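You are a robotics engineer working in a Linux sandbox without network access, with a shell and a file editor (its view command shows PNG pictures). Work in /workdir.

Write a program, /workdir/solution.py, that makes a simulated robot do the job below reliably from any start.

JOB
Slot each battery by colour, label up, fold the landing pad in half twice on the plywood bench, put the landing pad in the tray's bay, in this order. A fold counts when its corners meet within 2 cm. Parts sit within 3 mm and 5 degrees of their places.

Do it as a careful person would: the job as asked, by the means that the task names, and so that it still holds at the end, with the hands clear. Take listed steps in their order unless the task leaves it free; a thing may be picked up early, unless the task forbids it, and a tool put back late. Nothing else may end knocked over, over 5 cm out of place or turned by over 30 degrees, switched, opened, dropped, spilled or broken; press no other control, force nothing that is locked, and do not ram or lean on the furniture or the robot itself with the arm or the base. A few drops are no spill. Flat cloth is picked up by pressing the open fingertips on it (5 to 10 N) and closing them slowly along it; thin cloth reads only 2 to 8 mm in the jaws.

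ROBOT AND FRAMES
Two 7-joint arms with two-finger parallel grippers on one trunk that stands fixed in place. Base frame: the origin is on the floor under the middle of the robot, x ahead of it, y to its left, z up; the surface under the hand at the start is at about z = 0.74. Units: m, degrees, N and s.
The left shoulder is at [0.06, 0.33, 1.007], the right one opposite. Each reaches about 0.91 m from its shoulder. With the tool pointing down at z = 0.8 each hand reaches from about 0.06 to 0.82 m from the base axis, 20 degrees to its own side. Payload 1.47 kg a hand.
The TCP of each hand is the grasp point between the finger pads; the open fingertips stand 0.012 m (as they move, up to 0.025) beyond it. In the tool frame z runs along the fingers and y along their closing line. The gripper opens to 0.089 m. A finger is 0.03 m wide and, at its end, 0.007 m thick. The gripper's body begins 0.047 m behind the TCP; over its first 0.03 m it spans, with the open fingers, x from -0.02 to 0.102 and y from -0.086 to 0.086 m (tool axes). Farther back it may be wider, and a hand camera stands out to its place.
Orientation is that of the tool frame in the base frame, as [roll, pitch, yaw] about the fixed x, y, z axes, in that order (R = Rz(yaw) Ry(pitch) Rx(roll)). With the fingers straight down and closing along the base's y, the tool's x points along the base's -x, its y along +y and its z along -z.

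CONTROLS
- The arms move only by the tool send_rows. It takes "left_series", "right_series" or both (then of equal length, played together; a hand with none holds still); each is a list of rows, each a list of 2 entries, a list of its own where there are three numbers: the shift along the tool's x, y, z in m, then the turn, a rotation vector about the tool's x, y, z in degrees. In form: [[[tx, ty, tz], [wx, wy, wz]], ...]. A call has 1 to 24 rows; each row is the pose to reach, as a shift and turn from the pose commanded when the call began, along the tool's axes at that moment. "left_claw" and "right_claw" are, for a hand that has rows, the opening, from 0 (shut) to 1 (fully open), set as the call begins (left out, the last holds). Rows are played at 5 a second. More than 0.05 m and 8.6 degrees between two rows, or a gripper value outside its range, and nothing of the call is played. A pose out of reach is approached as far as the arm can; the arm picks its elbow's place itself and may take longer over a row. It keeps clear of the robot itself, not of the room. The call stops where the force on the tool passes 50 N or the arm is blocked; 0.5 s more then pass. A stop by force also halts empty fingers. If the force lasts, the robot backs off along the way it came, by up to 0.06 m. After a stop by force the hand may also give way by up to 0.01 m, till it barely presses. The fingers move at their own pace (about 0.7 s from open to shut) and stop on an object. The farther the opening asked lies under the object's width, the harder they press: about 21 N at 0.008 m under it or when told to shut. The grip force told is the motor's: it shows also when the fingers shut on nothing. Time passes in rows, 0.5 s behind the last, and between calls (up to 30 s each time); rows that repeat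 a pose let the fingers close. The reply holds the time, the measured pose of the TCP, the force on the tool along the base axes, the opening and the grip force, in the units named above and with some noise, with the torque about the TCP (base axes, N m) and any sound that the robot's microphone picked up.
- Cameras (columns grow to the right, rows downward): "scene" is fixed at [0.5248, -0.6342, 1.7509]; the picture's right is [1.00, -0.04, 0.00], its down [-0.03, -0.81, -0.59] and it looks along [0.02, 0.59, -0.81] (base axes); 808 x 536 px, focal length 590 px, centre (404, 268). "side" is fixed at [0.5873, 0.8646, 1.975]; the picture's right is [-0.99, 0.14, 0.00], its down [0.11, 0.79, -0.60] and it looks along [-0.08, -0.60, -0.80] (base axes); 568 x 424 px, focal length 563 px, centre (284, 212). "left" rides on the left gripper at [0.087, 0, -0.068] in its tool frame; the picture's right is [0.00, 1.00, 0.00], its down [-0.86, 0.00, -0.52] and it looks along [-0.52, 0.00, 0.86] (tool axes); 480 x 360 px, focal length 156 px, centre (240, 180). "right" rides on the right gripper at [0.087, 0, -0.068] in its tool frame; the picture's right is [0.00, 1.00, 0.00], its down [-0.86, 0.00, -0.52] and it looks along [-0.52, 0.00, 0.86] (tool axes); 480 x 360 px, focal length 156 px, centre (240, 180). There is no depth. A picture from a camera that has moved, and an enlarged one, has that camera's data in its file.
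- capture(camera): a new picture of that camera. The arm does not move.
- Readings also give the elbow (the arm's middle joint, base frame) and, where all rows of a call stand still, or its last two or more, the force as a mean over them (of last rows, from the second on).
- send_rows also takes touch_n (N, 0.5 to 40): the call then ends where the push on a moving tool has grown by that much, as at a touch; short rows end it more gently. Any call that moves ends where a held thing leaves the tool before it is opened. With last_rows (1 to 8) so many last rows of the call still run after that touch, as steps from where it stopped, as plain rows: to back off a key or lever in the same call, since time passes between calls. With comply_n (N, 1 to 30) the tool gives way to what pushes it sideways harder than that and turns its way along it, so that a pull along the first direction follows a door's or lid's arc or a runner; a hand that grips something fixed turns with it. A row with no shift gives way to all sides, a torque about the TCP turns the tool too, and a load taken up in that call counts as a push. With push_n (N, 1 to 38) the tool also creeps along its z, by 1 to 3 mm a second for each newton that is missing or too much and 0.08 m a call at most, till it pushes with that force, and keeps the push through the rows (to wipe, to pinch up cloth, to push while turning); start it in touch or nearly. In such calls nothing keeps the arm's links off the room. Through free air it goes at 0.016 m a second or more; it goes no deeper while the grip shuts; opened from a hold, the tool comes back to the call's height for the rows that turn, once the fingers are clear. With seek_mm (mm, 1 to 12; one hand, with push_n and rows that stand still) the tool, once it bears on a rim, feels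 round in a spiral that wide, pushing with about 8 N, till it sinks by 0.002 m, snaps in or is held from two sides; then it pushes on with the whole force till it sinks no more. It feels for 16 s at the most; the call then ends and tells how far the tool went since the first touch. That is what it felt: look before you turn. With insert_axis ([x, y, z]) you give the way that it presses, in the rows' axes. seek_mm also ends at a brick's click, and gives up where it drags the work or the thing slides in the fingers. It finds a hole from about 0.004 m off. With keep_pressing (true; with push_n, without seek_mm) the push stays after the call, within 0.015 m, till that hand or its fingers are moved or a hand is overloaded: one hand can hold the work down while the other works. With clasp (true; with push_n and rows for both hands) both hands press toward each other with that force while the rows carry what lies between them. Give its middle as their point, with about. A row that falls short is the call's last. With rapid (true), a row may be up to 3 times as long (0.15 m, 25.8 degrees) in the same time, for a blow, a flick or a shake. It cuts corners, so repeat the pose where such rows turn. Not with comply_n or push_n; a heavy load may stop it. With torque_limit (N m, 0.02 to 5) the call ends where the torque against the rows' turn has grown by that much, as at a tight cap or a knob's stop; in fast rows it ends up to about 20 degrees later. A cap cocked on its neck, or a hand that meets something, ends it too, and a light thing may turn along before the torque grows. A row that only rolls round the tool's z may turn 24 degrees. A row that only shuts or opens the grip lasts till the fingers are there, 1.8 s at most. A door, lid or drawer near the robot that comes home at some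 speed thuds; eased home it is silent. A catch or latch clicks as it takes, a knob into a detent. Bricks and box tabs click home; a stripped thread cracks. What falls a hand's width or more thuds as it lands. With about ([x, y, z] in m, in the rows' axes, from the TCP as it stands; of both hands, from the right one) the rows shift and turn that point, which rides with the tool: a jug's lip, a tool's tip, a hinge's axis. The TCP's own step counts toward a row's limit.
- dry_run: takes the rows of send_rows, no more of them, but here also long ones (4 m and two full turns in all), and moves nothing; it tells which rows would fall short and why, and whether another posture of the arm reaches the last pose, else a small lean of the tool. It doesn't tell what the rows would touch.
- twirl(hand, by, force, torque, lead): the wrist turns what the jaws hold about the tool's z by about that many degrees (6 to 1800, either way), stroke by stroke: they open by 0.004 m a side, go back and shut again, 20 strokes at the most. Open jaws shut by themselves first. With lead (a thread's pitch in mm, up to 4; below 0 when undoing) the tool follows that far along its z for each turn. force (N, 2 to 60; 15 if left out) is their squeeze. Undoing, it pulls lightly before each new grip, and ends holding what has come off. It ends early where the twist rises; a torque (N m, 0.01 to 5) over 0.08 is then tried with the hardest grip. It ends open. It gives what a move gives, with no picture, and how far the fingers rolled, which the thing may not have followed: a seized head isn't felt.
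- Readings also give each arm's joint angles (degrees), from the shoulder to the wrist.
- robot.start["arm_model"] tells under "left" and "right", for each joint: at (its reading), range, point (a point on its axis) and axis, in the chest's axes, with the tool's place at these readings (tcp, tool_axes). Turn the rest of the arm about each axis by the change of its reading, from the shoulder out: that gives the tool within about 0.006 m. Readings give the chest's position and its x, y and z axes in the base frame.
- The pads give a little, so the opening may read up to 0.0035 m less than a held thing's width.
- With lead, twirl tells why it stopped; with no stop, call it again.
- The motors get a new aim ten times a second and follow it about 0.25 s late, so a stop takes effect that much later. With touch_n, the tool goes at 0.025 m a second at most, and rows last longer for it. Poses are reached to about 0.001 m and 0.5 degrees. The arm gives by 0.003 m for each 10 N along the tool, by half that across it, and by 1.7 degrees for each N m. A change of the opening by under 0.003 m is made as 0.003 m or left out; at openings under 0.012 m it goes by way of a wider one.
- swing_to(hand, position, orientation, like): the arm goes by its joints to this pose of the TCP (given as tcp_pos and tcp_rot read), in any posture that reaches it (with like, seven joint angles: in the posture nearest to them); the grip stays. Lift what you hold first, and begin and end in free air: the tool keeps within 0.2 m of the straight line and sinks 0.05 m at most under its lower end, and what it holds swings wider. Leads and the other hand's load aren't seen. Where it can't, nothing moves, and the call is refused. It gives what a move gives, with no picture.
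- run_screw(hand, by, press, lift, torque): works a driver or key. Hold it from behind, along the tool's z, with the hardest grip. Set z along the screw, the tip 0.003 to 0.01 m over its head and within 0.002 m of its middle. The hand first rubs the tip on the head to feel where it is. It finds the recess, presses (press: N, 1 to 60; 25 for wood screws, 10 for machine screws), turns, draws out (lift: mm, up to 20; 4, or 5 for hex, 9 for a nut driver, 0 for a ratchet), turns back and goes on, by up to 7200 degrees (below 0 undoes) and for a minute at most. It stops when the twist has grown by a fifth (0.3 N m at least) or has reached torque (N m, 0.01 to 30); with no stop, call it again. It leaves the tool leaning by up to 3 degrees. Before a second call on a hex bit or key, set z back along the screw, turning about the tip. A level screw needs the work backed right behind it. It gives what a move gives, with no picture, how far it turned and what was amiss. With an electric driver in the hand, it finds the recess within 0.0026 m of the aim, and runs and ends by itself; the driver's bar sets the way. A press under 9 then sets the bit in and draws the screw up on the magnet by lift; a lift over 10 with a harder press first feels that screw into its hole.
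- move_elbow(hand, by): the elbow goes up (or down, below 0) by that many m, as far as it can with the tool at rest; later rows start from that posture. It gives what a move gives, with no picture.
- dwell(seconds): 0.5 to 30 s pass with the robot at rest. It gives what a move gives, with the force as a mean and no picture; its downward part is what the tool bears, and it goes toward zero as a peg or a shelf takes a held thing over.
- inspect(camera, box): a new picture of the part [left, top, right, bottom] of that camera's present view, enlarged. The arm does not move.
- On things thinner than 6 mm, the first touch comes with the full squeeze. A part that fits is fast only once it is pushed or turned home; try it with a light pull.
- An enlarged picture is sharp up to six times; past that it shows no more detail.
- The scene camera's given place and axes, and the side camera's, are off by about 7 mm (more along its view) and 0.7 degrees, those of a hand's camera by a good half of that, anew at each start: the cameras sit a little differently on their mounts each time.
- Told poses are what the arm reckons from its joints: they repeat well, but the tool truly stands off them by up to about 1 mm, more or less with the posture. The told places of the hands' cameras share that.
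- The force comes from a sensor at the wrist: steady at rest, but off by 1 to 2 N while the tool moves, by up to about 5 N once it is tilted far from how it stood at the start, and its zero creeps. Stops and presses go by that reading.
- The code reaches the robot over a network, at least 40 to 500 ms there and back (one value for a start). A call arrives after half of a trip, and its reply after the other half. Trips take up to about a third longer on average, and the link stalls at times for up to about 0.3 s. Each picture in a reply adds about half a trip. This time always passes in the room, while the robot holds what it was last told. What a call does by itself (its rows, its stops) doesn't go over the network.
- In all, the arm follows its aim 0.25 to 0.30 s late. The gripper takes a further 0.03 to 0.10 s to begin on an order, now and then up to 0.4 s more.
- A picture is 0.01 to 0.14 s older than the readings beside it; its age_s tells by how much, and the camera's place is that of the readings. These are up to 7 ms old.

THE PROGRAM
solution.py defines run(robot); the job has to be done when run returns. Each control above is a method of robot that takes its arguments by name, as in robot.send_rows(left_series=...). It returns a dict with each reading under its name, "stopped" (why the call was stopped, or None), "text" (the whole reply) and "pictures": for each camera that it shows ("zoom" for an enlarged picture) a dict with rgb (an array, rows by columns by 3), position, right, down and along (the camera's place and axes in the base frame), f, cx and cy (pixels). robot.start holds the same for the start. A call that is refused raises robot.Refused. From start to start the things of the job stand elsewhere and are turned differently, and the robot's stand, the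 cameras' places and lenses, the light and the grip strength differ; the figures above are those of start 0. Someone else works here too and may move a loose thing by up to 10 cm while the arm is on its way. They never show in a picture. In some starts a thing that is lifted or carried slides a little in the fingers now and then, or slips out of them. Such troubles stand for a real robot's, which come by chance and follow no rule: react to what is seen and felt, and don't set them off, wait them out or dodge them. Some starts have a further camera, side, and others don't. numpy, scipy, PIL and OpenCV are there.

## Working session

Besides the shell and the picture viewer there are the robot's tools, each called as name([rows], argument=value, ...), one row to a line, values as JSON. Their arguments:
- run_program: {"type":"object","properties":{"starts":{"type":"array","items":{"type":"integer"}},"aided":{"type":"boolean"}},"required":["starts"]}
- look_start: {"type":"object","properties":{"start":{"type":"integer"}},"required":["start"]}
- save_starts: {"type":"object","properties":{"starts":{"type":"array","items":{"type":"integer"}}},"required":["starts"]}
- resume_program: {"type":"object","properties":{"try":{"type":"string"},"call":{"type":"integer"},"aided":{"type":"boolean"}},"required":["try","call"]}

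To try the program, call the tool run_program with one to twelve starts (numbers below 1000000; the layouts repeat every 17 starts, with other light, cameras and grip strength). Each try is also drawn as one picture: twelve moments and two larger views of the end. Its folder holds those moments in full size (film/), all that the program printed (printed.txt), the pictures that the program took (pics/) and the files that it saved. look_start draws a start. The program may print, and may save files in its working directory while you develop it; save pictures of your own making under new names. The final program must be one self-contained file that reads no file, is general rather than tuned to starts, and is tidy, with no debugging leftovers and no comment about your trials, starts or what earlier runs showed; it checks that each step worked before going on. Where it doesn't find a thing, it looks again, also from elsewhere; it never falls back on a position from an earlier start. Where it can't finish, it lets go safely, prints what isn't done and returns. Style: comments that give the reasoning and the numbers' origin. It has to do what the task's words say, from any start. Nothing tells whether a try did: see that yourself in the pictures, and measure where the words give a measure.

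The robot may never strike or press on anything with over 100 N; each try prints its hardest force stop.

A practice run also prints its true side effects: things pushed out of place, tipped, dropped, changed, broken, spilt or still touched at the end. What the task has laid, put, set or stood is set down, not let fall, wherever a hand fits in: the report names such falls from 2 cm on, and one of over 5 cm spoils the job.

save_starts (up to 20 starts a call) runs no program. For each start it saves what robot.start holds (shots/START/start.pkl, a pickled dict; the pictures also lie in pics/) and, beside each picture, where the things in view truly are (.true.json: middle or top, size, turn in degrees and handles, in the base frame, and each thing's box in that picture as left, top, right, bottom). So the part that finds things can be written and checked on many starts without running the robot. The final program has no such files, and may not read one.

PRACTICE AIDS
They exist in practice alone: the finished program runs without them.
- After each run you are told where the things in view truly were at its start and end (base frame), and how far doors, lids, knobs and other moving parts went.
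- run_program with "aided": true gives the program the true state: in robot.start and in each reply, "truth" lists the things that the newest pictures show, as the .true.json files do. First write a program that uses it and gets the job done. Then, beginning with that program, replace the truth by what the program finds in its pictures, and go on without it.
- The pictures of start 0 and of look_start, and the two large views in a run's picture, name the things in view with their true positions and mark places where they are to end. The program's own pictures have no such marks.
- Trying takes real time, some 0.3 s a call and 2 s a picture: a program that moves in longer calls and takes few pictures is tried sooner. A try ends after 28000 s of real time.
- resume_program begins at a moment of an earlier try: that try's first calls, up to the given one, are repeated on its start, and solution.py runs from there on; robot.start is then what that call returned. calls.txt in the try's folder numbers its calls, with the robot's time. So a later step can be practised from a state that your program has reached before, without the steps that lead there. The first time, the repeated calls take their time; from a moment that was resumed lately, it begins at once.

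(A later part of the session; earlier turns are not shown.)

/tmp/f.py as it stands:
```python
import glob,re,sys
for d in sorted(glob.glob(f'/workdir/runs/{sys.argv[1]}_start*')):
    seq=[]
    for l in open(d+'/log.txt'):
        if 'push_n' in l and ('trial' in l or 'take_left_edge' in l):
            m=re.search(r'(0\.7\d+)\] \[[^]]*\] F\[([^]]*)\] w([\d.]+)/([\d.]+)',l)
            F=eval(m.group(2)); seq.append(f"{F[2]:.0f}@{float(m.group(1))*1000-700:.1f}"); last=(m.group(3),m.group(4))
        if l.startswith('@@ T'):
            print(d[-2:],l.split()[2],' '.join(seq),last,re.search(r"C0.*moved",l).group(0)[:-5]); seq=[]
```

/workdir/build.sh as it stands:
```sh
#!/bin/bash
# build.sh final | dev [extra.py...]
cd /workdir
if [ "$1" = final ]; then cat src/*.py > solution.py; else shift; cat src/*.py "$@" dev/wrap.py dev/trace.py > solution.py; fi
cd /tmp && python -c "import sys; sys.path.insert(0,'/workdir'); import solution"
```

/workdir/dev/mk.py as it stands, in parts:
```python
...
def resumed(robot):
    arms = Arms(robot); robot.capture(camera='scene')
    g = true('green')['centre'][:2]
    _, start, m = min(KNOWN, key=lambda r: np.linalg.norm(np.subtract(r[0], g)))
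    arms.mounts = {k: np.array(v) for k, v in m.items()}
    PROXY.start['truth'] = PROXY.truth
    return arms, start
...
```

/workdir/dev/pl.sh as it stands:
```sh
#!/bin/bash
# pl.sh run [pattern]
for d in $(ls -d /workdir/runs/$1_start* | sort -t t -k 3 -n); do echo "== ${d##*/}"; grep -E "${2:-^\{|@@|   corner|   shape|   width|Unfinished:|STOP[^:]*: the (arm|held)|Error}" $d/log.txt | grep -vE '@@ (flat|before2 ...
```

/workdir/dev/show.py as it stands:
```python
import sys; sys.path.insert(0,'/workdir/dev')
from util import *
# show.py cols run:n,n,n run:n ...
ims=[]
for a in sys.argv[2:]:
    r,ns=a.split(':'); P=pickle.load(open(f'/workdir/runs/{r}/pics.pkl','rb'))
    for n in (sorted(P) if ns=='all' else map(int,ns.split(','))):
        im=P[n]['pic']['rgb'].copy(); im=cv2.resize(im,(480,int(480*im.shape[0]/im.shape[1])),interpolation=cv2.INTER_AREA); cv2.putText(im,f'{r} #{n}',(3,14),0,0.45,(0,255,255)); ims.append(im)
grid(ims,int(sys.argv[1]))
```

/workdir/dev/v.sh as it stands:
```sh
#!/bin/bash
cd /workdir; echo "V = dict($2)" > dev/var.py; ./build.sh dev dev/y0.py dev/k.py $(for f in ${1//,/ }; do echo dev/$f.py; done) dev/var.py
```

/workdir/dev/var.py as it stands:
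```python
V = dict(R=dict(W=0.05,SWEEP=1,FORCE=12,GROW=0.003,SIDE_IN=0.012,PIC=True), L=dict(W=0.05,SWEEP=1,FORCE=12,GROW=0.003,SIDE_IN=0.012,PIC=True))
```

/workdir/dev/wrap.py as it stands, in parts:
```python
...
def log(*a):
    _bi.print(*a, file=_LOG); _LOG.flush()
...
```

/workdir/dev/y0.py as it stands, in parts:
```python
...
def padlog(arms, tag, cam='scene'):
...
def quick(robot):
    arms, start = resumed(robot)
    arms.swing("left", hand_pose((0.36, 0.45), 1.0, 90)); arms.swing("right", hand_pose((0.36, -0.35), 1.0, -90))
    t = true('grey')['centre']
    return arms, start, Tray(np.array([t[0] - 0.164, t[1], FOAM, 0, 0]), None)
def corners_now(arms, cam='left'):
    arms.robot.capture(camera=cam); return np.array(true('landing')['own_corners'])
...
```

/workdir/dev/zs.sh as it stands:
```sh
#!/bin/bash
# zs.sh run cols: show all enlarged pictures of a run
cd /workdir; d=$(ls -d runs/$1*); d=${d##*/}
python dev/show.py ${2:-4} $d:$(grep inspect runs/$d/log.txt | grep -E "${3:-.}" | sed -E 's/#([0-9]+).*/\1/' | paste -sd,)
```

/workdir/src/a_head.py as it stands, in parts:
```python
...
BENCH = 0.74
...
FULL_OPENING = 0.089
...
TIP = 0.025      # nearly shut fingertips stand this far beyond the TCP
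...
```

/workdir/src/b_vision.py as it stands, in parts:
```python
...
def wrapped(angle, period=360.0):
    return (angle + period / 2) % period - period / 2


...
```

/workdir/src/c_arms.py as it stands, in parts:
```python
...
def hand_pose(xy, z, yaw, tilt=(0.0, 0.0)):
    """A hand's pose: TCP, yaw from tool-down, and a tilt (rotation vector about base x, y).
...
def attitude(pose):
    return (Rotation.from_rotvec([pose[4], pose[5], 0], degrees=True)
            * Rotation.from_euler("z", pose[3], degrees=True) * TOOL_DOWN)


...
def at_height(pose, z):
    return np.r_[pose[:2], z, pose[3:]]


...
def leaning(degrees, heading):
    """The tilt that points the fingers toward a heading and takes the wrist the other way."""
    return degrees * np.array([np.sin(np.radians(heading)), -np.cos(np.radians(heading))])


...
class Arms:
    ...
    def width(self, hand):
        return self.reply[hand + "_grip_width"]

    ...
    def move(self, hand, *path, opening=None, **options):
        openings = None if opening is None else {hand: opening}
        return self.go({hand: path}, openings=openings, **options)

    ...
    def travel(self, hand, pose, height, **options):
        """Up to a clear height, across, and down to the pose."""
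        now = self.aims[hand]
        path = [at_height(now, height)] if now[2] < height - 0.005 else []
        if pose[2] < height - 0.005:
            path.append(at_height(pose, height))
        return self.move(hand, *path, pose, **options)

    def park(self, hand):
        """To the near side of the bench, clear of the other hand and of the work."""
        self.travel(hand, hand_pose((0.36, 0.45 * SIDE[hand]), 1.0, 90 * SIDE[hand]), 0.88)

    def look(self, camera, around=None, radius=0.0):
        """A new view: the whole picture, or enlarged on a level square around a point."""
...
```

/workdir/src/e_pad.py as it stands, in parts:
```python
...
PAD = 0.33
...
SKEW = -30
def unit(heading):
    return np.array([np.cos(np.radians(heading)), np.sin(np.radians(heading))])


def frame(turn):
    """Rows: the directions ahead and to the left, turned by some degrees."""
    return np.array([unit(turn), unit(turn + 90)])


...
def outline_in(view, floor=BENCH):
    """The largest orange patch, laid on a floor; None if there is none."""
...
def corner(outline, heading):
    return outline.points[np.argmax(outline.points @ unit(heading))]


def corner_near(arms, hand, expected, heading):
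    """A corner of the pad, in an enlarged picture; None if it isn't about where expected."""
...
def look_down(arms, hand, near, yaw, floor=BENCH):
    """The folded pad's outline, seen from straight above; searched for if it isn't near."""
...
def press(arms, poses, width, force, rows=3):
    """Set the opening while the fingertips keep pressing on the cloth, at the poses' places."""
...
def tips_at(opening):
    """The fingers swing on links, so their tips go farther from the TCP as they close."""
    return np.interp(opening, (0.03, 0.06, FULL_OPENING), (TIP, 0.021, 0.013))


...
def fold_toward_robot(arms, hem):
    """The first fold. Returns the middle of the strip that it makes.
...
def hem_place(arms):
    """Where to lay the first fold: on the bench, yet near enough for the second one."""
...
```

View /tmp/a.png

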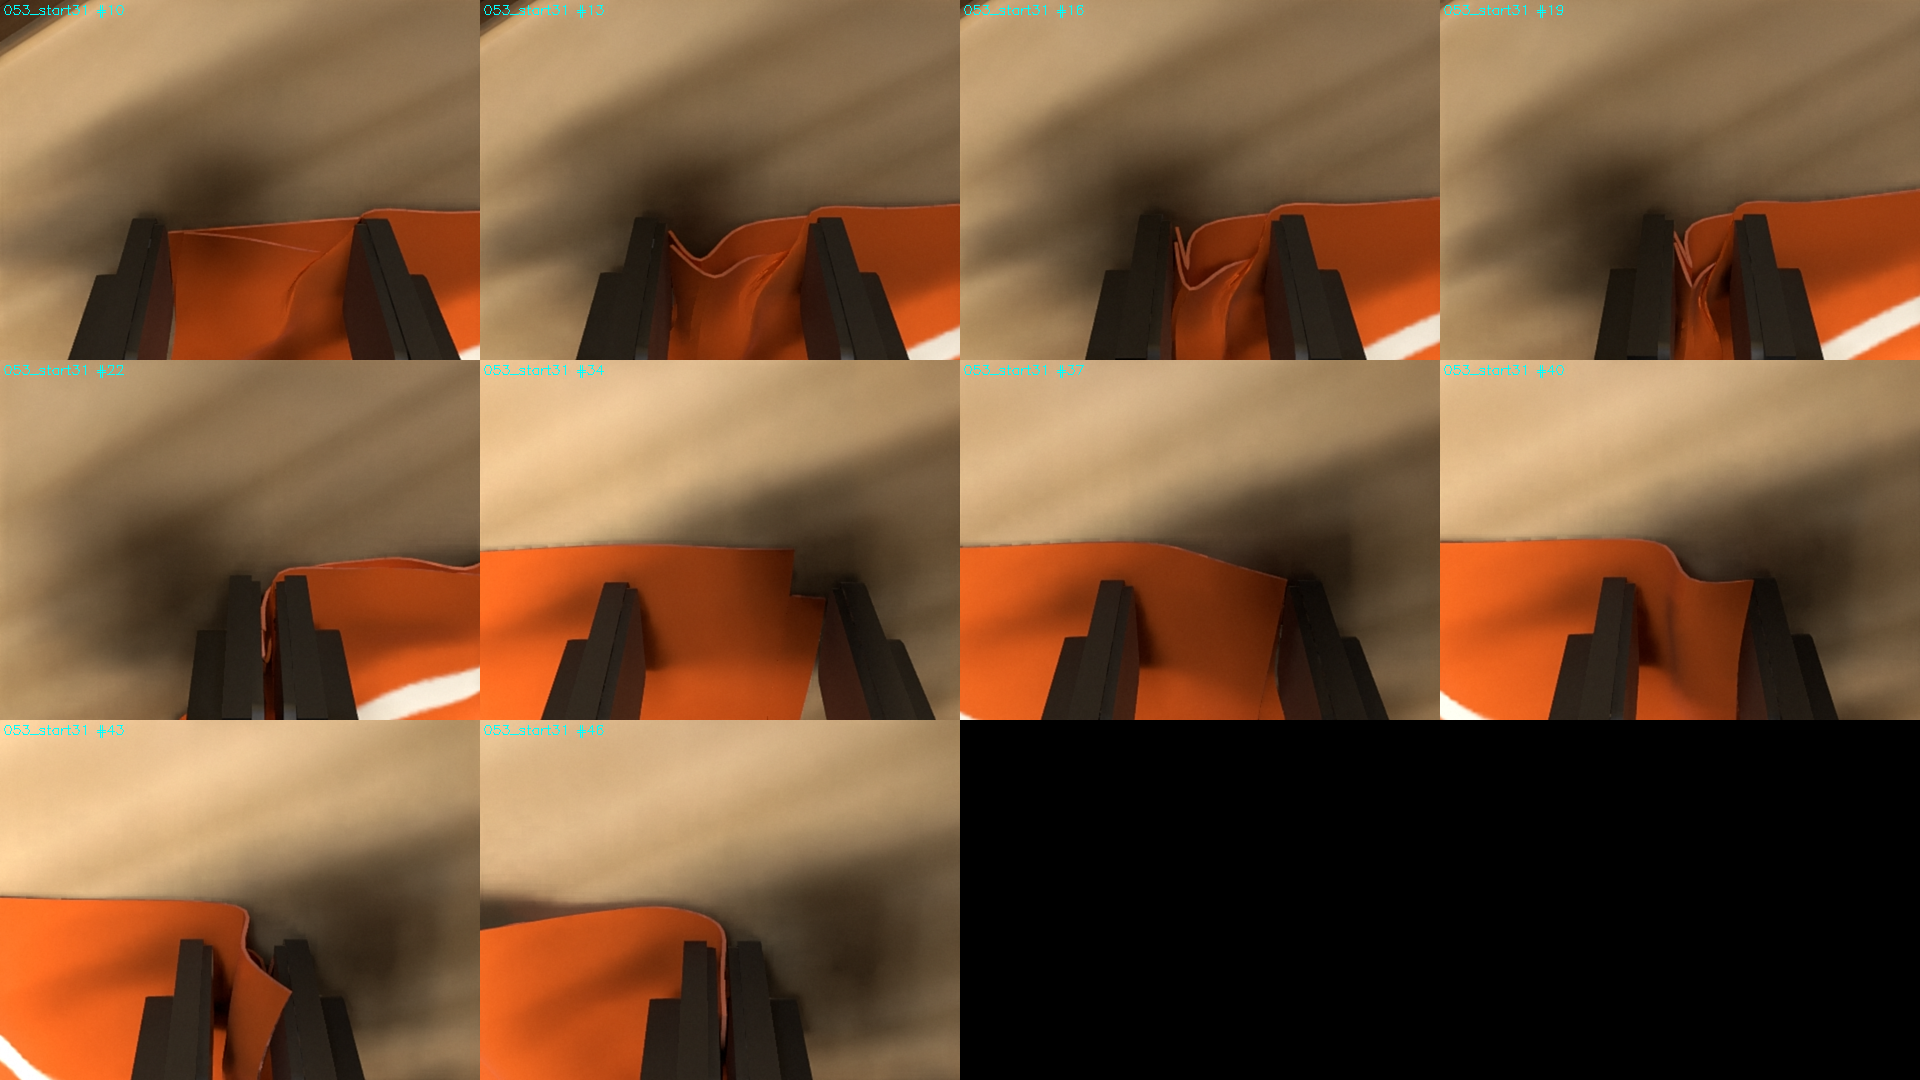

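```bash
cd /workdir && dev/v.sh b1 "R=dict(W=0.05,SWEEP=1,FORCE=12,GROW=0.003,SIDE_IN=0.012), L=dict(W=0.05,SWEEP=1,FORCE=12,GROW=0.003,SIDE_IN=0.012)"
```

```text
(no output)
```

resume_program(try="051_start21", call=32, aided=true)

```text
start 21: the program ran to its end; ended at 93 s after 31 calls; force stops 0; side effects: none; picture: runs/054_start21/film.png
truly, at the start (base frame, m): green flight pack middle [0.646, -0.225, 0.756], turned -112.0 degrees; pink flight pack middle [0.568, -0.121, 0.756], turned -112.0 degrees; white flight pack middle [0.572, -0.218, 0.756], turned -120.0 degrees; blue flight pack middle [0.651, -0.054, 0.756], turned -75.0 degrees; landing pad middle [0.671, 0.148, 0.741], its own corners [[0.517, 0.318, 0.741], [0.507, -0.009, 0.741], [0.837, -0.014, 0.741], [0.73, 0.169, 0.741]], 88% lying open; plywood bench top [0.625, -0.325, 0.74], turned -90.0 degrees; tray's bay top [0.714, -0.45, 0.744], turned -90.0 degrees; grey field tray middle [0.67, -0.45, 0.758], turned -90.0 degrees
truly, at the end (base frame, m): green flight pack middle [0.646, -0.225, 0.756], turned -112.0 degrees; pink flight pack middle [0.568, -0.121, 0.756], turned -112.0 degrees; white flight pack middle [0.572, -0.218, 0.756], turned -120.0 degrees; blue flight pack middle [0.651, -0.054, 0.756], turned -75.0 degrees; landing pad middle [0.418, 0.059, 0.744], its own corners [[0.426, 0.234, 0.741], [0.279, -0.027, 0.748], [0.289, -0.026, 0.741], [0.433, 0.23, 0.741]], 46% lying open; plywood bench top [0.625, -0.325, 0.74], turned -90.0 degrees; tray's bay top [0.714, -0.45, 0.744], turned -90.0 degrees; grey field tray middle [0.67, -0.45, 0.758], turned -90.0 degrees; white lead middle [0.6, 0.535, 0.742]; white plug middle [0.698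, 0.495, 0.746], turned -90.0 degrees
```

resume_program(try="051_start22", call=32, aided=true)

```text
start 22: the program ran to its end; ended at 112 s after 31 calls; force stops 0; side effects: none; picture: runs/055_start22/film.png
truly, at the start (base frame, m): green flight pack middle [0.632, -0.166, 0.756], turned -82.0 degrees; pink flight pack middle [0.542, -0.04, 0.756], turned -106.0 degrees; white flight pack middle [0.557, -0.144, 0.756], turned -87.0 degrees; blue flight pack middle [0.64, -0.029, 0.756], turned -72.0 degrees; landing pad middle [0.617, 0.171, 0.741], its own corners [[0.452, 0.332, 0.741], [0.462, 0.005, 0.741], [0.792, 0.02, 0.741], [0.674, 0.196, 0.741]], 89% lying open; plywood bench top [0.625, -0.275, 0.74], turned -90.0 degrees; tray's bay top [0.714, -0.4, 0.744], turned -90.0 degrees; grey field tray middle [0.67, -0.4, 0.758], turned -90.0 degrees
truly, at the end (base frame, m): green flight pack middle [0.632, -0.166, 0.756], turned -82.0 degrees; pink flight pack middle [0.542, -0.04, 0.756], turned -106.0 degrees; white flight pack middle [0.557, -0.144, 0.756], turned -87.0 degrees; blue flight pack middle [0.64, -0.029, 0.756], turned -72.0 degrees; landing pad middle [0.414, 0.051, 0.744], its own corners [[0.415, 0.219, 0.743], [0.274, -0.047, 0.744], [0.28, -0.042, 0.741], [0.433, 0.228, 0.741]], 47% lying open; plywood bench top [0.625, -0.275, 0.74], turned -90.0 degrees; tray's bay top [0.714, -0.4, 0.744], turned -90.0 degrees; grey field tray middle [0.67, -0.4, 0.758], turned -90.0 degrees; white lead middle [0.6, 0.585, 0.742]
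```

resume_program(try="042_start23", call=32, aided=true)

```text
start 23: the program ran to its end; ended at 94 s after 30 calls; force stops 0; side effects: none; picture: runs/056_start23/film.png
truly, at the start (base frame, m): green flight pack middle [0.635, -0.203, 0.756], turned -100.0 degrees; pink flight pack middle [0.571, -0.061, 0.756], turned -113.0 degrees; white flight pack middle [0.563, -0.204, 0.756], turned -72.0 degrees; blue flight pack middle [0.666, -0.069, 0.756], turned -88.0 degrees; landing pad middle [0.719, 0.181, 0.741], its own corners [[0.604, 0.38, 0.741], [0.525, 0.063, 0.741], [0.847, -0.012, 0.741], [0.782, 0.19, 0.741]], 89% lying open; plywood bench top [0.625, -0.325, 0.74], turned -90.0 degrees; tray's bay top [0.714, -0.45, 0.744], turned -90.0 degrees; grey field tray middle [0.67, -0.45, 0.758], turned -90.0 degrees
truly, at the end (base frame, m): green flight pack middle [0.635, -0.203, 0.756], turned -100.0 degrees; pink flight pack middle [0.571, -0.061, 0.756], turned -113.0 degrees; white flight pack middle [0.563, -0.204, 0.756], turned -72.0 degrees; blue flight pack middle [0.666, -0.069, 0.756], turned -88.0 degrees; landing pad middle [0.408, 0.05, 0.743], its own corners [[0.424, 0.222, 0.763], [0.262, -0.042, 0.741], [0.264, -0.048, 0.741], [0.417, 0.214, 0.741]], 49% lying open; plywood bench top [0.625, -0.325, 0.74], turned -90.0 degrees; tray's bay top [0.714, -0.45, 0.744], turned -90.0 degrees; grey field tray middle [0.67, -0.45, 0.758], turned -90.0 degrees
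```

resume_program(try="042_start27", call=32, aided=true)

```text
start 27: the program ran to its end; ended at 86 s after 30 calls; force stops 0; side effects: none; picture: runs/057_start27/film.png
truly, at the start (base frame, m): green flight pack middle [0.656, -0.137, 0.756], turned -112.0 degrees; pink flight pack middle [0.53, -0.078, 0.756], turned -102.0 degrees; white flight pack middle [0.553, -0.178, 0.756], turned -111.0 degrees; blue flight pack middle [0.66, -0.048, 0.756], turned -76.0 degrees; landing pad middle [0.682, 0.2, 0.741], its own corners [[0.487, 0.322, 0.741], [0.566, 0.004, 0.741], [0.885, 0.089, 0.741], [0.733, 0.237, 0.741]], 89% lying open; plywood bench top [0.625, -0.275, 0.74], turned -90.0 degrees; tray's bay top [0.714, -0.4, 0.744], turned -90.0 degrees; grey field tray middle [0.67, -0.4, 0.758], turned -90.0 degrees
truly, at the end (base frame, m): green flight pack middle [0.656, -0.137, 0.756], turned -112.0 degrees; pink flight pack middle [0.53, -0.078, 0.756], turned -102.0 degrees; white flight pack middle [0.553, -0.178, 0.756], turned -111.0 degrees; blue flight pack middle [0.66, -0.048, 0.756], turned -76.0 degrees; landing pad middle [0.397, 0.046, 0.742], its own corners [[0.398, 0.222, 0.745], [0.254, -0.045, 0.744], [0.257, -0.041, 0.741], [0.407, 0.212, 0.741]], 49% lying open; plywood bench top [0.625, -0.275, 0.74], turned -90.0 degrees; tray's bay top [0.714, -0.4, 0.744], turned -90.0 degrees; grey field tray middle [0.67, -0.4, 0.758], turned -90.0 degrees
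```

```bash
cd /workdir && for r in 054 055 056 057; do dev/pl.sh $r '@@|Error'; done
```

```text
== 054_start21
@@ R OK   before [-9,9,0] after [-7,-6,14] lo-tcp [-9,4,-27] w 0.007 0.0066 tq [363,380,376,296,113]
@@ L LOST before [-3,4,7] after [-3,59,72] lo-tcp [-13,-60,-96] w 0.0101 0.0101 tq [443,279,259,171,175]
== 055_start22
@@ R OK   before [-9,7,0] after [-4,-1,5] lo-tcp [-11,2,-24] w 0.004 0.004 tq [369,291,287,213,-74]
@@ L LOST before [-11,9,0] after [-1,56,70] lo-tcp [-14,-58,-96] w 0.0109 0.0109 tq [414,301,345,249,133]
== 056_start23
@@ R OK   before [3,7,5] after [-4,0,6] lo-tcp [-7,2,-21] w 0.0027 0.0027 tq [431,73,323,229,0]
@@ L OK   before [10,2,13] after [4,-3,21] lo-tcp [-12,2,-24] w 0.0031 0.0031 tq [422,369,258,298,-41]
== 057_start27
@@ R OK   before [5,1,1] after [0,-2,10] lo-tcp [-10,3,-23] w 0.0088 0.0027 tq [433,331,303,298,180]
@@ L OK   before [-9,3,0] after [-12,-1,4] lo-tcp [-9,3,-25] w 0.0044 0.0031 tq [381,339,330,209,21]
```

```bash
cd /workdir && dev/v.sh b1 "R=dict(W=0.036,SWEEP=1,FORCE=12,GROW=0.003,SIDE_IN=0.012), L=dict(W=0.036,SWEEP=1,FORCE=12,GROW=0.003,SIDE_IN=0.012)"
```

```text
(no output)
```

resume_program(try="042_start27", call=32, aided=true)

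```text
start 27: the program ran to its end; ended at 81 s after 26 calls; force stops 0; side effects: none; picture: runs/058_start27/film.png
truly, at the start (base frame, m): green flight pack middle [0.656, -0.137, 0.756], turned -112.0 degrees; pink flight pack middle [0.53, -0.078, 0.756], turned -102.0 degrees; white flight pack middle [0.553, -0.178, 0.756], turned -111.0 degrees; blue flight pack middle [0.66, -0.048, 0.756], turned -76.0 degrees; landing pad middle [0.682, 0.2, 0.741], its own corners [[0.487, 0.322, 0.741], [0.566, 0.004, 0.741], [0.885, 0.089, 0.741], [0.733, 0.237, 0.741]], 89% lying open; plywood bench top [0.625, -0.275, 0.74], turned -90.0 degrees; tray's bay top [0.714, -0.4, 0.744], turned -90.0 degrees; grey field tray middle [0.67, -0.4, 0.758], turned -90.0 degrees
truly, at the end (base frame, m): green flight pack middle [0.656, -0.137, 0.756], turned -112.0 degrees; pink flight pack middle [0.53, -0.078, 0.756], turned -102.0 degrees; white flight pack middle [0.553, -0.178, 0.756], turned -111.0 degrees; blue flight pack middle [0.66, -0.048, 0.756], turned -76.0 degrees; landing pad middle [0.401, 0.049, 0.742], its own corners [[0.412, 0.224, 0.745], [0.253, -0.05, 0.75], [0.255, -0.044, 0.741], [0.417, 0.225, 0.742]], 50% lying open; plywood bench top [0.625, -0.275, 0.74], turned -90.0 degrees; tray's bay top [0.714, -0.4, 0.744], turned -90.0 degrees; grey field tray middle [0.67, -0.4, 0.758], turned -90.0 degrees; white lead middle [0.6, 0.585, 0.742]
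```

resume_program(try="042_start23", call=32, aided=true)

```text
start 23: the program ran to its end; ended at 90 s after 26 calls; force stops 0; side effects: none; picture: runs/059_start23/film.png
truly, at the start (base frame, m): green flight pack middle [0.635, -0.203, 0.756], turned -100.0 degrees; pink flight pack middle [0.571, -0.061, 0.756], turned -113.0 degrees; white flight pack middle [0.563, -0.204, 0.756], turned -72.0 degrees; blue flight pack middle [0.666, -0.069, 0.756], turned -88.0 degrees; landing pad middle [0.719, 0.181, 0.741], its own corners [[0.604, 0.38, 0.741], [0.525, 0.063, 0.741], [0.847, -0.012, 0.741], [0.782, 0.19, 0.741]], 89% lying open; plywood bench top [0.625, -0.325, 0.74], turned -90.0 degrees; tray's bay top [0.714, -0.45, 0.744], turned -90.0 degrees; grey field tray middle [0.67, -0.45, 0.758], turned -90.0 degrees
truly, at the end (base frame, m): green flight pack middle [0.635, -0.203, 0.756], turned -100.0 degrees; pink flight pack middle [0.571, -0.061, 0.756], turned -113.0 degrees; white flight pack middle [0.563, -0.204, 0.756], turned -72.0 degrees; blue flight pack middle [0.666, -0.069, 0.756], turned -88.0 degrees; landing pad middle [0.41, 0.048, 0.743], its own corners [[0.429, 0.221, 0.757], [0.263, -0.042, 0.766], [0.267, -0.042, 0.741], [0.431, 0.23, 0.741]], 49% lying open; plywood bench top [0.625, -0.325, 0.74], turned -90.0 degrees; tray's bay top [0.714, -0.45, 0.744], turned -90.0 degrees; grey field tray middle [0.67, -0.45, 0.758], turned -90.0 degrees; white lead middle [0.6, 0.535, 0.742]; white plug middle [0.698, 0.495, 0.746], turned -90.0 degrees
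```

resume_program(try="051_start22", call=32, aided=true)

```text
start 22: the program ran to its end; ended at 103 s after 27 calls; force stops 0; side effects: none; picture: runs/060_start22/film.png
truly, at the start (base frame, m): green flight pack middle [0.632, -0.166, 0.756], turned -82.0 degrees; pink flight pack middle [0.542, -0.04, 0.756], turned -106.0 degrees; white flight pack middle [0.557, -0.144, 0.756], turned -87.0 degrees; blue flight pack middle [0.64, -0.029, 0.756], turned -72.0 degrees; landing pad middle [0.617, 0.171, 0.741], its own corners [[0.452, 0.332, 0.741], [0.462, 0.005, 0.741], [0.792, 0.02, 0.741], [0.674, 0.196, 0.741]], 89% lying open; plywood bench top [0.625, -0.275, 0.74], turned -90.0 degrees; tray's bay top [0.714, -0.4, 0.744], turned -90.0 degrees; grey field tray middle [0.67, -0.4, 0.758], turned -90.0 degrees
truly, at the end (base frame, m): green flight pack middle [0.632, -0.166, 0.756], turned -82.0 degrees; pink flight pack middle [0.542, -0.04, 0.756], turned -106.0 degrees; white flight pack middle [0.557, -0.144, 0.756], turned -87.0 degrees; blue flight pack middle [0.64, -0.029, 0.756], turned -72.0 degrees; landing pad middle [0.424, 0.059, 0.742], its own corners [[0.434, 0.233, 0.749], [0.272, -0.027, 0.741], [0.279, -0.039, 0.741], [0.435, 0.225, 0.741]], 49% lying open; plywood bench top [0.625, -0.275, 0.74], turned -90.0 degrees; tray's bay top [0.714, -0.4, 0.744], turned -90.0 degrees; grey field tray middle [0.67, -0.4, 0.758], turned -90.0 degrees; white lead middle [0.6, 0.585, 0.742]; white plug middle [0.698, 0.545, 0.746], turned -90.0 degrees
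```

resume_program(try="051_start21", call=32, aided=true)

```text
start 21: the program ran to its end; ended at 88 s after 27 calls; force stops 0; side effects: none; picture: runs/061_start21/film.png
truly, at the start (base frame, m): green flight pack middle [0.646, -0.225, 0.756], turned -112.0 degrees; pink flight pack middle [0.568, -0.121, 0.756], turned -112.0 degrees; white flight pack middle [0.572, -0.218, 0.756], turned -120.0 degrees; blue flight pack middle [0.651, -0.054, 0.756], turned -75.0 degrees; landing pad middle [0.671, 0.148, 0.741], its own corners [[0.517, 0.318, 0.741], [0.507, -0.009, 0.741], [0.837, -0.014, 0.741], [0.73, 0.169, 0.741]], 88% lying open; plywood bench top [0.625, -0.325, 0.74], turned -90.0 degrees; tray's bay top [0.714, -0.45, 0.744], turned -90.0 degrees; grey field tray middle [0.67, -0.45, 0.758], turned -90.0 degrees
truly, at the end (base frame, m): green flight pack middle [0.646, -0.225, 0.756], turned -112.0 degrees; pink flight pack middle [0.568, -0.121, 0.756], turned -112.0 degrees; white flight pack middle [0.572, -0.218, 0.756], turned -120.0 degrees; blue flight pack middle [0.651, -0.054, 0.756], turned -75.0 degrees; landing pad middle [0.417, 0.052, 0.742], its own corners [[0.424, 0.225, 0.745], [0.27, -0.038, 0.742], [0.277, -0.042, 0.741], [0.428, 0.22, 0.741]], 49% lying open; plywood bench top [0.625, -0.325, 0.74], turned -90.0 degrees; tray's bay top [0.714, -0.45, 0.744], turned -90.0 degrees; grey field tray middle [0.67, -0.45, 0.758], turned -90.0 degrees; white lead middle [0.6, 0.535, 0.742]; white plug middle [0.698, 0.495, 0.746], turned -90.0 degrees
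```

```bash
cd /workdir && for r in 058 059 060 061; do dev/pl.sh $r '@@|Error'; done
```

```text
== 058_start27
@@ R OK   before [5,1,1] after [5,0,3] lo-tcp [-11,0,-25] w 0.0088 0.0088 tq [338,232,132]
@@ L OK   before [1,-1,0] after [-5,0,-2] lo-tcp [-11,3,-23] w 0.0024 0.0024 tq [287,267,-41]
== 059_start23
@@ R OK   before [3,7,5] after [-1,-4,26] lo-tcp [-11,4,-25] w 0.0024 0.0024 tq [262,275,10]
@@ L LOST before [10,2,14] after [8,58,88] lo-tcp [-6,-57,-95] w 0.0051 0.0017 tq [233,237,62]
== 060_start22
@@ R LOST before [-9,7,0] after [-12,7,0] lo-tcp [-11,-28,-61] w 0.0045 0.0 tq [340,230,79]
@@ L OK   before [-4,1,4] after [-4,-1,3] lo-tcp [-11,2,-27] w 0.0051 0.0048 tq [393,187,84]
== 061_start21
@@ R OK   before [-9,9,0] after [-8,-1,2] lo-tcp [-9,3,-26] w 0.0062 0.0059 tq [310,282,162]
@@ L OK   before [-4,5,7] after [-5,-1,1] lo-tcp [-9,4,-25] w 0.0043 0.0043 tq [323,213,-1]
```

```bash
cd /workdir && cat dev/a1.py dev/a2.py; for r in 043 044 045 046 047; do dev/pl.sh $r '@@'; done; nproc
```

```text
W2, OUT1, RT, RZ, RW, IRON = 0.04, 0.005, 25, 0.014, 0.028, 0.008
LA = (-0.004, 0.03); IN2 = 0.05; DOIRON = False
def tipped(xy, z_tips, yaw, tilt):
    pose = hand_pose(xy, 0, yaw, tilt)
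    pose[:3] = np.r_[xy, z_tips] - attitude(pose).apply([0, 0, TIP])
    return pose
def astride_l(hem_corner, turn, along, z, span=0.135):
    x, y = frame(turn)
    first, tilt = hem_corner + IN2 * x + along * y, leaning(3, turn - 90)
    return {"left": hand_pose(first, z, turn, tilt), "right": hand_pose(first + (span + 0.014 - IN2) * x, z, turn - 180, tilt)}
def take_left_end(arms, near):
    arms.travel("right", hand_pose(near + 0.22 * unit(SKEW - 30), 0.9, SKEW - 180), ON_CLOTH)
    strip = look_down(arms, "left", near, SKEW)
    near, turn = strip.middle, SKEW + wrapped(strip.turn - SKEW, 90)
    corners = [corner(strip, turn + 135), corner(strip, turn + 45)]
    poses = astride_l(corners[0], turn, -0.015, 0.83)
    arms.move("left", poses["left"], opening=W2)
    arms.move("right", at_height(poses["right"], 0.86), poses["right"], opening=W2)
    corners = [corner_near(arms, hand, expected, turn + 90 + 45 * SIDE[hand]) for hand, expected in zip(SIDE, corners)]
    turn = turn_of(*corners) - 90
    poses = astride_l(corners[0], turn, OUT1 - W2 / 2, 0.79, np.linalg.norm(np.subtract(*corners)) - 0.028)
    y = unit(turn + 90)
    follow(arms, [poses])
    pinch(arms, poses, W2)
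    follow(arms, [shifted(poses, -0.02 * y, 0.815)], 0.015)
    jaws(arms)
    padlog(arms, 'taken')
    return strip._replace(turn=SKEW + wrapped(strip.turn - SKEW, 90))
def jaws(arms, hand='left'):
    p = arms.pose(hand)
    arms.look(hand, p[:3] + attitude(p).apply([0.015, 0, 0.018]), 0.04)
def direct(arms, near):
    strip = take_left_end(arms, near)
    x, y = frame(strip.turn)
    poses, target = dict(arms.aims), corner(strip, strip.turn - 135)
    def station(to_go, z, lean=0):
        shift = target + (IN2 + LA[0]) * x + (LA[1] + to_go) * y - poses["left"][:2]
        return {h: tipped(p[:2] + shift, BENCH + z, p[3], leaning(lean, strip.turn + 90)) for h, p in poses.items()}
    way = (poses["left"][:2] - station(0, 0)["left"][:2]) @ y
    follow(arms, [station(way - 0.025, 0.09), station(way / 2, 0.11)])
    seen = corner_near(arms, "left", target, strip.turn - 135)
    target = target if seen is None else seen
    follow(arms, [station(0.05, 0.08, RT / 2), station(0, 0.03, RT)])
    follow(arms, [station(0, RZ, RT)], 0.008)
    jaws(arms); padlog(arms, 'landed')
    up = RW / 2 * np.sin(np.radians(RT))
    follow(arms, [station(0, RZ + up / 2, RT), station(0, RZ + up, RT), station(0, RZ + up, RT)], openings=dict.fromkeys(SIDE, RW))
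    jaws(arms)
    follow(arms, [station(-0.03, RZ + up + 0.02, RT), station(-0.04, 0.07, 0)], 0.012)
    padlog(arms, 'released')
    arms.travel("right", hand_pose(target + 0.3 * x, 0.9, SKEW - 180), ON_CLOTH)
    side_view(arms, target + 0.015 * y)
    if not DOIRON: return target + PAD / 4 * (x + y)
    pose = hand_pose(target + 0.014 * x + 0.06 * y, BENCH + TIP + IRON, strip.turn)
    arms.travel('left', at_height(pose, 0.8), 0.82, opening=0); arms.move('left', pose, step=0.01)
    arms.move('left', pose + np.r_[-0.09 * y, np.zeros(4)], step=0.008)
    padlog(arms, 'ironed')
    side_view(arms, target + 0.015 * y)
    return target + PAD / 4 * (x + y)
def side_view(arms, xy, hand='left', r=0.035):
    d, n = frame(SKEW)
    arms.travel(hand, hand_pose(xy - 0.02 * d, 0.80, SKEW, leaning(32, SKEW)), 0.82, opening=FULL_OPENING)
    arms.look(hand, np.r_[xy, 0.748], r)
def DEV(robot):
    globals().update(V)
    arms, start = resumed(robot)
    C = corners_now(arms)
    direct(arms, C[:, :2].mean(axis=0) + PAD / 4 * unit(SKEW))
W2, OUT1, RT, RZ, RW, TILT = 0.04, 0.005, 25, 0.014, 0.028, 3
LA = (-0.004, 0.03); IN2 = 0.065; HIGH = 0.11
def tipped(xy, z_tips, yaw, tilt):
    pose = hand_pose(xy, 0, yaw, tilt)
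    pose[:3] = np.r_[xy, z_tips] - attitude(pose).apply([0, 0, TIP])
    return pose
def jaws(arms, hand='left'):
    p = arms.pose(hand)
    arms.look(hand, p[:3] + attitude(p).apply([0.02, 0, 0.018]), 0.06)
def direct(arms, near):
    arms.park('right')
    strip = look_down(arms, "left", near, SKEW)
    turn = SKEW + wrapped(strip.turn - SKEW, 90); x, y = frame(turn)
    hem, target = corner(strip, turn + 135), corner(strip, turn - 135)
    arms.move("left", hand_pose(hem + IN2 * x - 0.015 * y, 0.83, turn), opening=W2)
    close = outline_in(arms.look('left', np.r_[hem + 0.04 * x, BENCH], 0.07))
    along = corner(close, turn + 135) @ x + IN2
    edge = (close.points[np.abs(close.points @ x - along) < 0.015] @ y).max()
    pose = hand_pose(along * x + (edge + OUT1 - W2 / 2) * y, 0.79, turn, leaning(TILT, turn - 90))
    arms.move('left', pose)
    pinch(arms, {'left': pose}, W2)
    arms.move('left', hand_pose(pose[:2] - 0.02 * y, 0.815, turn), step=0.015)
    jaws(arms); padlog(arms, 'taken')
    def station(to_go, z, lean=0):
        return tipped(target + (IN2 + LA[0]) * x + (LA[1] + to_go) * y, BENCH + z, turn, leaning(lean, turn + 90))
    way = (pose[:2] - station(0, 0)[:2]) @ y
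    arms.move('left', station(way - 0.025, HIGH - 0.02), station(way / 2, HIGH), step=0.025)
    seen = corner_near(arms, "left", target, turn - 135)
    target = target if seen is None else seen
    arms.move('left', station(0.05, 0.08, RT / 2), station(0, 0.03, RT), step=0.025)
    arms.move('left', station(0, RZ, RT), step=0.008)
    jaws(arms); padlog(arms, 'landed')
    up = RW / 2 * np.sin(np.radians(RT))
    arms.move('left', station(0, RZ + up / 2, RT), station(0, RZ + up, RT), station(0, RZ + up, RT), opening=RW)
    arms.move('left', station(-0.03, RZ + up + 0.02, RT), station(-0.04, 0.07, 0), step=0.012)
    padlog(arms, 'released')
    side_view(arms, target + 0.05 * y + 0.03 * x, r=0.07)
    return target + PAD / 4 * (x + y)
def side_view(arms, xy, hand='left', r=0.035):
    d, n = frame(SKEW)
    arms.travel(hand, hand_pose(xy - 0.03 * d, 0.82, SKEW, leaning(25, SKEW)), 0.83, opening=FULL_OPENING)
    arms.look(hand, np.r_[xy, 0.748], r)
def DEV(robot):
    globals().update(V)
    arms, start = resumed(robot)
    C = corners_now(arms)
    direct(arms, C[:, :2].mean(axis=0) + PAD / 4 * unit(SKEW))
== 043_start31
@@ start C1-C2 [9,4,1] C0-C3 [9,2,1] C3-C2 [14,337,0] C2 [250,-50,741] pairs 10 10 open 0.52
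@@    top 0.755
@@ pressed C1-C2 [7,4,1] C0-C3 [6,4,0] C3-C2 [13,340,0] C2 [258,-59,741] pairs 8 7 open 0.52
@@    top 0.754
@@ take_right_end C1-C2 [4,0,3] C0-C3 [2,2,0] C3-C2 [2,291,-46] C2 [276,-28,787] pairs 5 3 open 0.45
@@ hang C1-C2 [4,0,3] C0-C3 [-1,8,3] C3-C2 [-2,-6,-315] C2 [245,-79,1093] pairs 5 8 open 0.05
@@ drape C1-C2 [4,0,3] C0-C3 [-13,7,6] C3-C2 [5,-155,-101] C2 [352,102,844] pairs 5 16 open 0.32
@@ hang C1-C2 [4,0,3] C0-C3 [-5,20,2] C3-C2 [1,-24,-314] C2 [245,-80,1094] pairs 5 21 open 0.05
@@ drape C1-C2 [3,-1,4] C0-C3 [-14,7,5] C3-C2 [5,-153,-101] C2 [353,101,844] pairs 5 17 open 0.31
@@ hang C1-C2 [4,0,4] C0-C3 [-2,19,3] C3-C2 [-1,10,-315] C2 [246,-81,1094] pairs 5 19 open 0.05
@@ drape C1-C2 [4,0,3] C0-C3 [-15,6,5] C3-C2 [7,-148,-102] C2 [353,101,845] pairs 5 17 open 0.31
== 044_start31
@@ taken C1-C2 [6,8,1] C0-C3 [3,1,3] C3-C2 [11,287,44] C2 [257,-40,741] pairs 10 4 open 0.45
@@ landed C1 [0,8,1] C0 [2,31,15] C3 [-2,33,12] C2 [257,-40,741] MAX 35 open 0.25 top 0.769
@@ released C1 [-1,9,1] C0 [-5,-6,13] C3 [-1,13,17] C2 [257,-40,741] MAX 22 open 0.26 top 0.768
@@ ironed C1 [-1,8,0] C0 [-8,-16,6] C3 [-3,-36,8] C2 [257,-40,741] MAX 46 open 0.28 top 0.771
== 045_start31
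@@ taken C1-C2 [9,4,1] C0-C3 [9,2,1] C3-C2 [14,337,0] C2 [250,-50,741] pairs 10 10 open 0.51
@@ landed C1-C2 [9,4,1] C0-C3 [9,2,1] C3-C2 [14,337,0] C2 [250,-50,741] pairs 10 10 open 0.51
@@ released C1-C2 [9,4,1] C0-C3 [9,2,1] C3-C2 [14,337,0] C2 [250,-50,741] pairs 10 10 open 0.51
== 046_start31
@@ taken C1-C2 [7,5,1] C0-C3 [8,-16,61] C3-C2 [25,332,0] C2 [255,-41,741] pairs 9 64 open 0.5
@@ landed C1-C2 [3,6,1] C0-C3 [39,-206,24] C3-C2 [-32,222,3] C2 [255,-41,741] pairs 7 211 open 0.35
@@ released C1-C2 [2,7,1] C0-C3 [49,-235,5] C3-C2 [-32,222,3] C2 [255,-41,741] pairs 7 240 open 0.36
== 047_start31
@@ taken C1-C2 [4,8,1] C0-C3 [13,-19,43] C3-C2 [18,333,0] C2 [254,-44,741] pairs 9 49 open 0.5
@@ landed C1-C2 [0,10,1] C0-C3 [37,-174,14] C3-C2 [-30,230,0] C2 [254,-44,741] pairs 10 178 open 0.34
@@ released C1-C2 [-1,10,1] C0-C3 [48,-180,20] C3-C2 [-31,230,0] C2 [254,-44,741] pairs 10 188 open 0.34
2
```

```bash
cd /workdir && cat > dev/b2.py <<'EOF'
W2, OUT1, RT, RZ, RW = 0.041, 0.005, 25, 0.014, 0.028
LA = (0.0, 0.03); IN2 = 0.07; HIGH = 0.11; FORCE = 10; STEP = 0.005; PIC = False; FROM_START = False; DROP = 0.002
def tipped(xy, z_tips, yaw, tilt):
    pose = hand_pose(xy, 0, yaw, tilt)
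    pose[:3] = np.r_[xy, z_tips] - attitude(pose).apply([0, 0, TIP])
    return pose
def jaws(arms, hand='left', r=0.05):
    p = arms.pose(hand)
    if PIC: arms.look(hand, p[:3] + attitude(p).apply([0.02, 0, 0.018]), r)
def share(arms, hand, inward):
    """-1: all load on the outer finger, 1: all on the inner one."""
    force, torque = (np.array(arms.reply[hand + name]) for name in ("_ft_force", "_wrist_torque"))
    u = np.r_[inward, 0]
    s = -(np.cross([0, 0, 1], u) @ torque + TIP * force @ u) / max(force[2], 3)
    return s / (arms.width(hand) / 2 + 0.0035)
def scoop(arms, hand, edge, heading, yaw, opening, floor=BENCH):
    inward, drop = unit(heading), DROP
    def at(w, z=0):
        pose = tipped(edge + (opening - OUT1 - w / 2) * inward, 0, yaw, leaning(np.degrees(drop / (max(w, 0.014) + 0.007)), heading))
        return at_height(pose, z)
    arms.travel(hand, at(opening, floor + 0.05), floor + 0.09, opening=opening)
    arms.move(hand, at(opening, floor + tips_at(opening) + 0.006), step=0.02)
    notes = []
    for w in np.r_[opening, opening, np.linspace(opening, 0.014, 1 + int(np.ceil((opening - 0.014) / STEP)))]:
        press(arms, {hand: at(w)}, w, FORCE, rows=2 if notes else 3)
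        u = share(arms, hand, inward); notes.append(f'{1000*drop:.1f}:{u:.1f}')
        drop += 0.0006 * np.clip(u, -1, 1)
    jaws(arms, hand)
    ws = []
    for _ in range(3):
        if ws: press(arms, {hand: at(0.004)}, 0.014, 3, rows=2)
        press(arms, {hand: at(0.004)}, 0, 3); ws.append(arms.width(hand))
        if ws[-1] < 0.0075: break
    log('@@ scoop', *notes, 'w', ws)
def direct(arms, near):
    arms.park('right')
    strip = look_down(arms, "left", near, SKEW)
    turn = SKEW + wrapped(strip.turn - SKEW, 90); x, y = frame(turn)
    hem, target = corner(strip, turn + 135), corner(strip, turn - 135)
    arms.move("left", hand_pose(hem + IN2 * x - 0.015 * y, 0.83, turn), opening=W2)
    close = outline_in(arms.look('left', np.r_[hem + 0.04 * x, BENCH], 0.07))
    along = corner(close, turn + 135) @ x + IN2
    edge = (close.points[np.abs(close.points @ x - along) < 0.015] @ y).max()
    scoop(arms, 'left', along * x + edge * y, turn - 90, turn, W2)
    pose = arms.aims['left']
    arms.move('left', hand_pose(pose[:2] - 0.02 * y, 0.815, turn), step=0.015)
    jaws(arms); padlog(arms, 'taken')
    def station(to_go, z, lean=0):
        return tipped(target + (IN2 + LA[0]) * x + (LA[1] + to_go) * y, BENCH + z, turn, leaning(lean, turn + 90))
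    way = (pose[:2] - station(0, 0)[:2]) @ y
    arms.move('left', station(way - 0.025, HIGH - 0.02), station(way / 2, HIGH), step=0.025)
    seen = corner_near(arms, "left", target, turn - 135)
    target = target if seen is None else seen
    arms.move('left', station(0.05, 0.08, RT / 2), station(0, 0.03, RT), step=0.025)
    arms.move('left', station(0, RZ, RT), step=0.008)
    jaws(arms); padlog(arms, 'landed')
    up = RW / 2 * np.sin(np.radians(RT))
    arms.move('left', station(0, RZ + up / 2, RT), station(0, RZ + up, RT), station(0, RZ + up, RT), opening=RW)
    arms.move('left', station(-0.03, RZ + up + 0.02, RT), station(-0.04, 0.07, 0), step=0.012)
    padlog(arms, 'released')
    side_view(arms, target + 0.05 * y + 0.03 * x, r=0.09)
    return target + PAD / 4 * (x + y)
def side_view(arms, xy, hand='left', r=0.035):
    d, n = frame(SKEW)
    arms.travel(hand, hand_pose(xy - 0.0 * d, 0.86, SKEW, leaning(15, SKEW)), 0.83, opening=FULL_OPENING)
    arms.look(hand, np.r_[xy, 0.748], r)
def DEV(robot):
    globals().update(V)
    if FROM_START:
        arms, start, tray = quick(robot)
        near = fold_toward_robot(arms, hem_place(arms))
    else:
        arms, start = resumed(robot)
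        near = corners_now(arms)[:, :2].mean(axis=0) + PAD / 4 * unit(SKEW)
    direct(arms, near)
EOF
dev/v.sh b2 "PIC=True"
```

```text
(no output)
```

resume_program(try="051_start21", call=32, aided=true)

```text
start 21: the program ran to its end; ended at 88 s after 41 calls; force stops 0; side effects: none; picture: runs/062_start21/film.png
truly, at the start (base frame, m): green flight pack middle [0.646, -0.225, 0.756], turned -112.0 degrees; pink flight pack middle [0.568, -0.121, 0.756], turned -112.0 degrees; white flight pack middle [0.572, -0.218, 0.756], turned -120.0 degrees; blue flight pack middle [0.651, -0.054, 0.756], turned -75.0 degrees; landing pad middle [0.671, 0.148, 0.741], its own corners [[0.517, 0.318, 0.741], [0.507, -0.009, 0.741], [0.837, -0.014, 0.741], [0.73, 0.169, 0.741]], 88% lying open; plywood bench top [0.625, -0.325, 0.74], turned -90.0 degrees; tray's bay top [0.714, -0.45, 0.744], turned -90.0 degrees; grey field tray middle [0.67, -0.45, 0.758], turned -90.0 degrees
truly, at the end (base frame, m): green flight pack middle [0.646, -0.225, 0.756], turned -112.0 degrees; pink flight pack middle [0.568, -0.121, 0.756], turned -112.0 degrees; white flight pack middle [0.572, -0.218, 0.756], turned -120.0 degrees; blue flight pack middle [0.651, -0.054, 0.756], turned -75.0 degrees; landing pad middle [0.374, -0.024, 0.745], its own corners [[0.257, -0.058, 0.752], [0.267, -0.041, 0.741], [0.27, -0.052, 0.741], [0.266, -0.052, 0.757]], 26% lying open; plywood bench top [0.625, -0.325, 0.74], turned -90.0 degrees; tray's bay top [0.714, -0.45, 0.744], turned -90.0 degrees; grey field tray middle [0.67, -0.45, 0.758], turned -90.0 degrees
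```

```bash
cd /workdir && dev/pl.sh 062 '@@|Error'; dev/zs.sh 062 3
```

```text
== 062_start21
@@ scoop 2.0:-0.1 1.9:-0.2 1.8:-0.2 1.7:0.3 1.9:-0.2 1.8:-0.2 1.6:-0.2 1.5:0.3 1.7:-0.3 w [0.0043]
@@ taken C1-C2 [-9,9,0] C0-C3 [-9,-5,14] C3-C2 [16,307,54] C2 [270,-52,741] pairs 12 17 open 0.44
@@ landed C1 [-8,8,0] C0 [-7,39,22] C3 [2,52,20] C2 [270,-52,741] MAX 56 open 0.25 top 0.787
@@ released C1 [-8,8,0] C0 [-8,-12,11] C3 [-3,-2,16] C2 [270,-52,741] MAX 23 open 0.26 top 0.762
```

View /tmp/a.png

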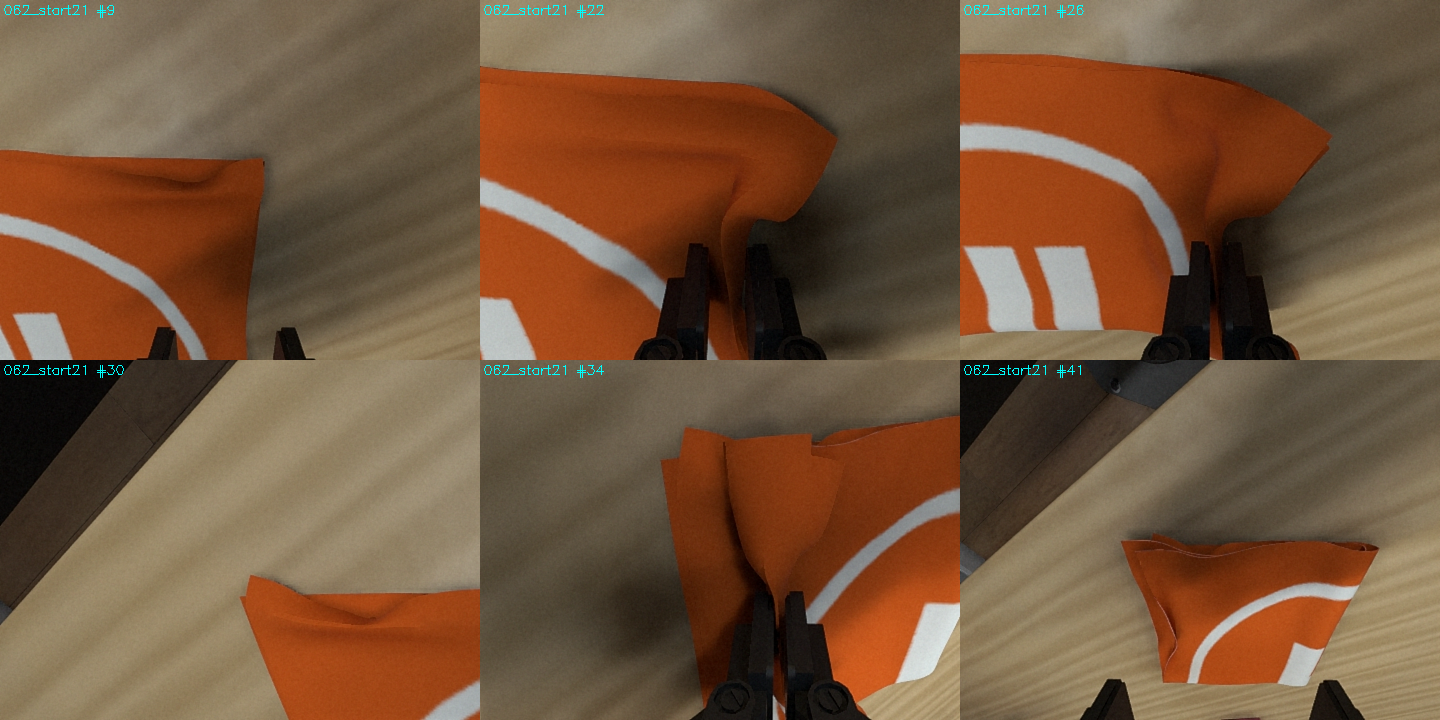

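```bash
cd /workdir && dev/v.sh b2 "PIC=True, FROM_START=True, IN1=0.08, LAND1=(0.032,0.025), LA=(0.0,0.037)"
```

```text
(no output)
```

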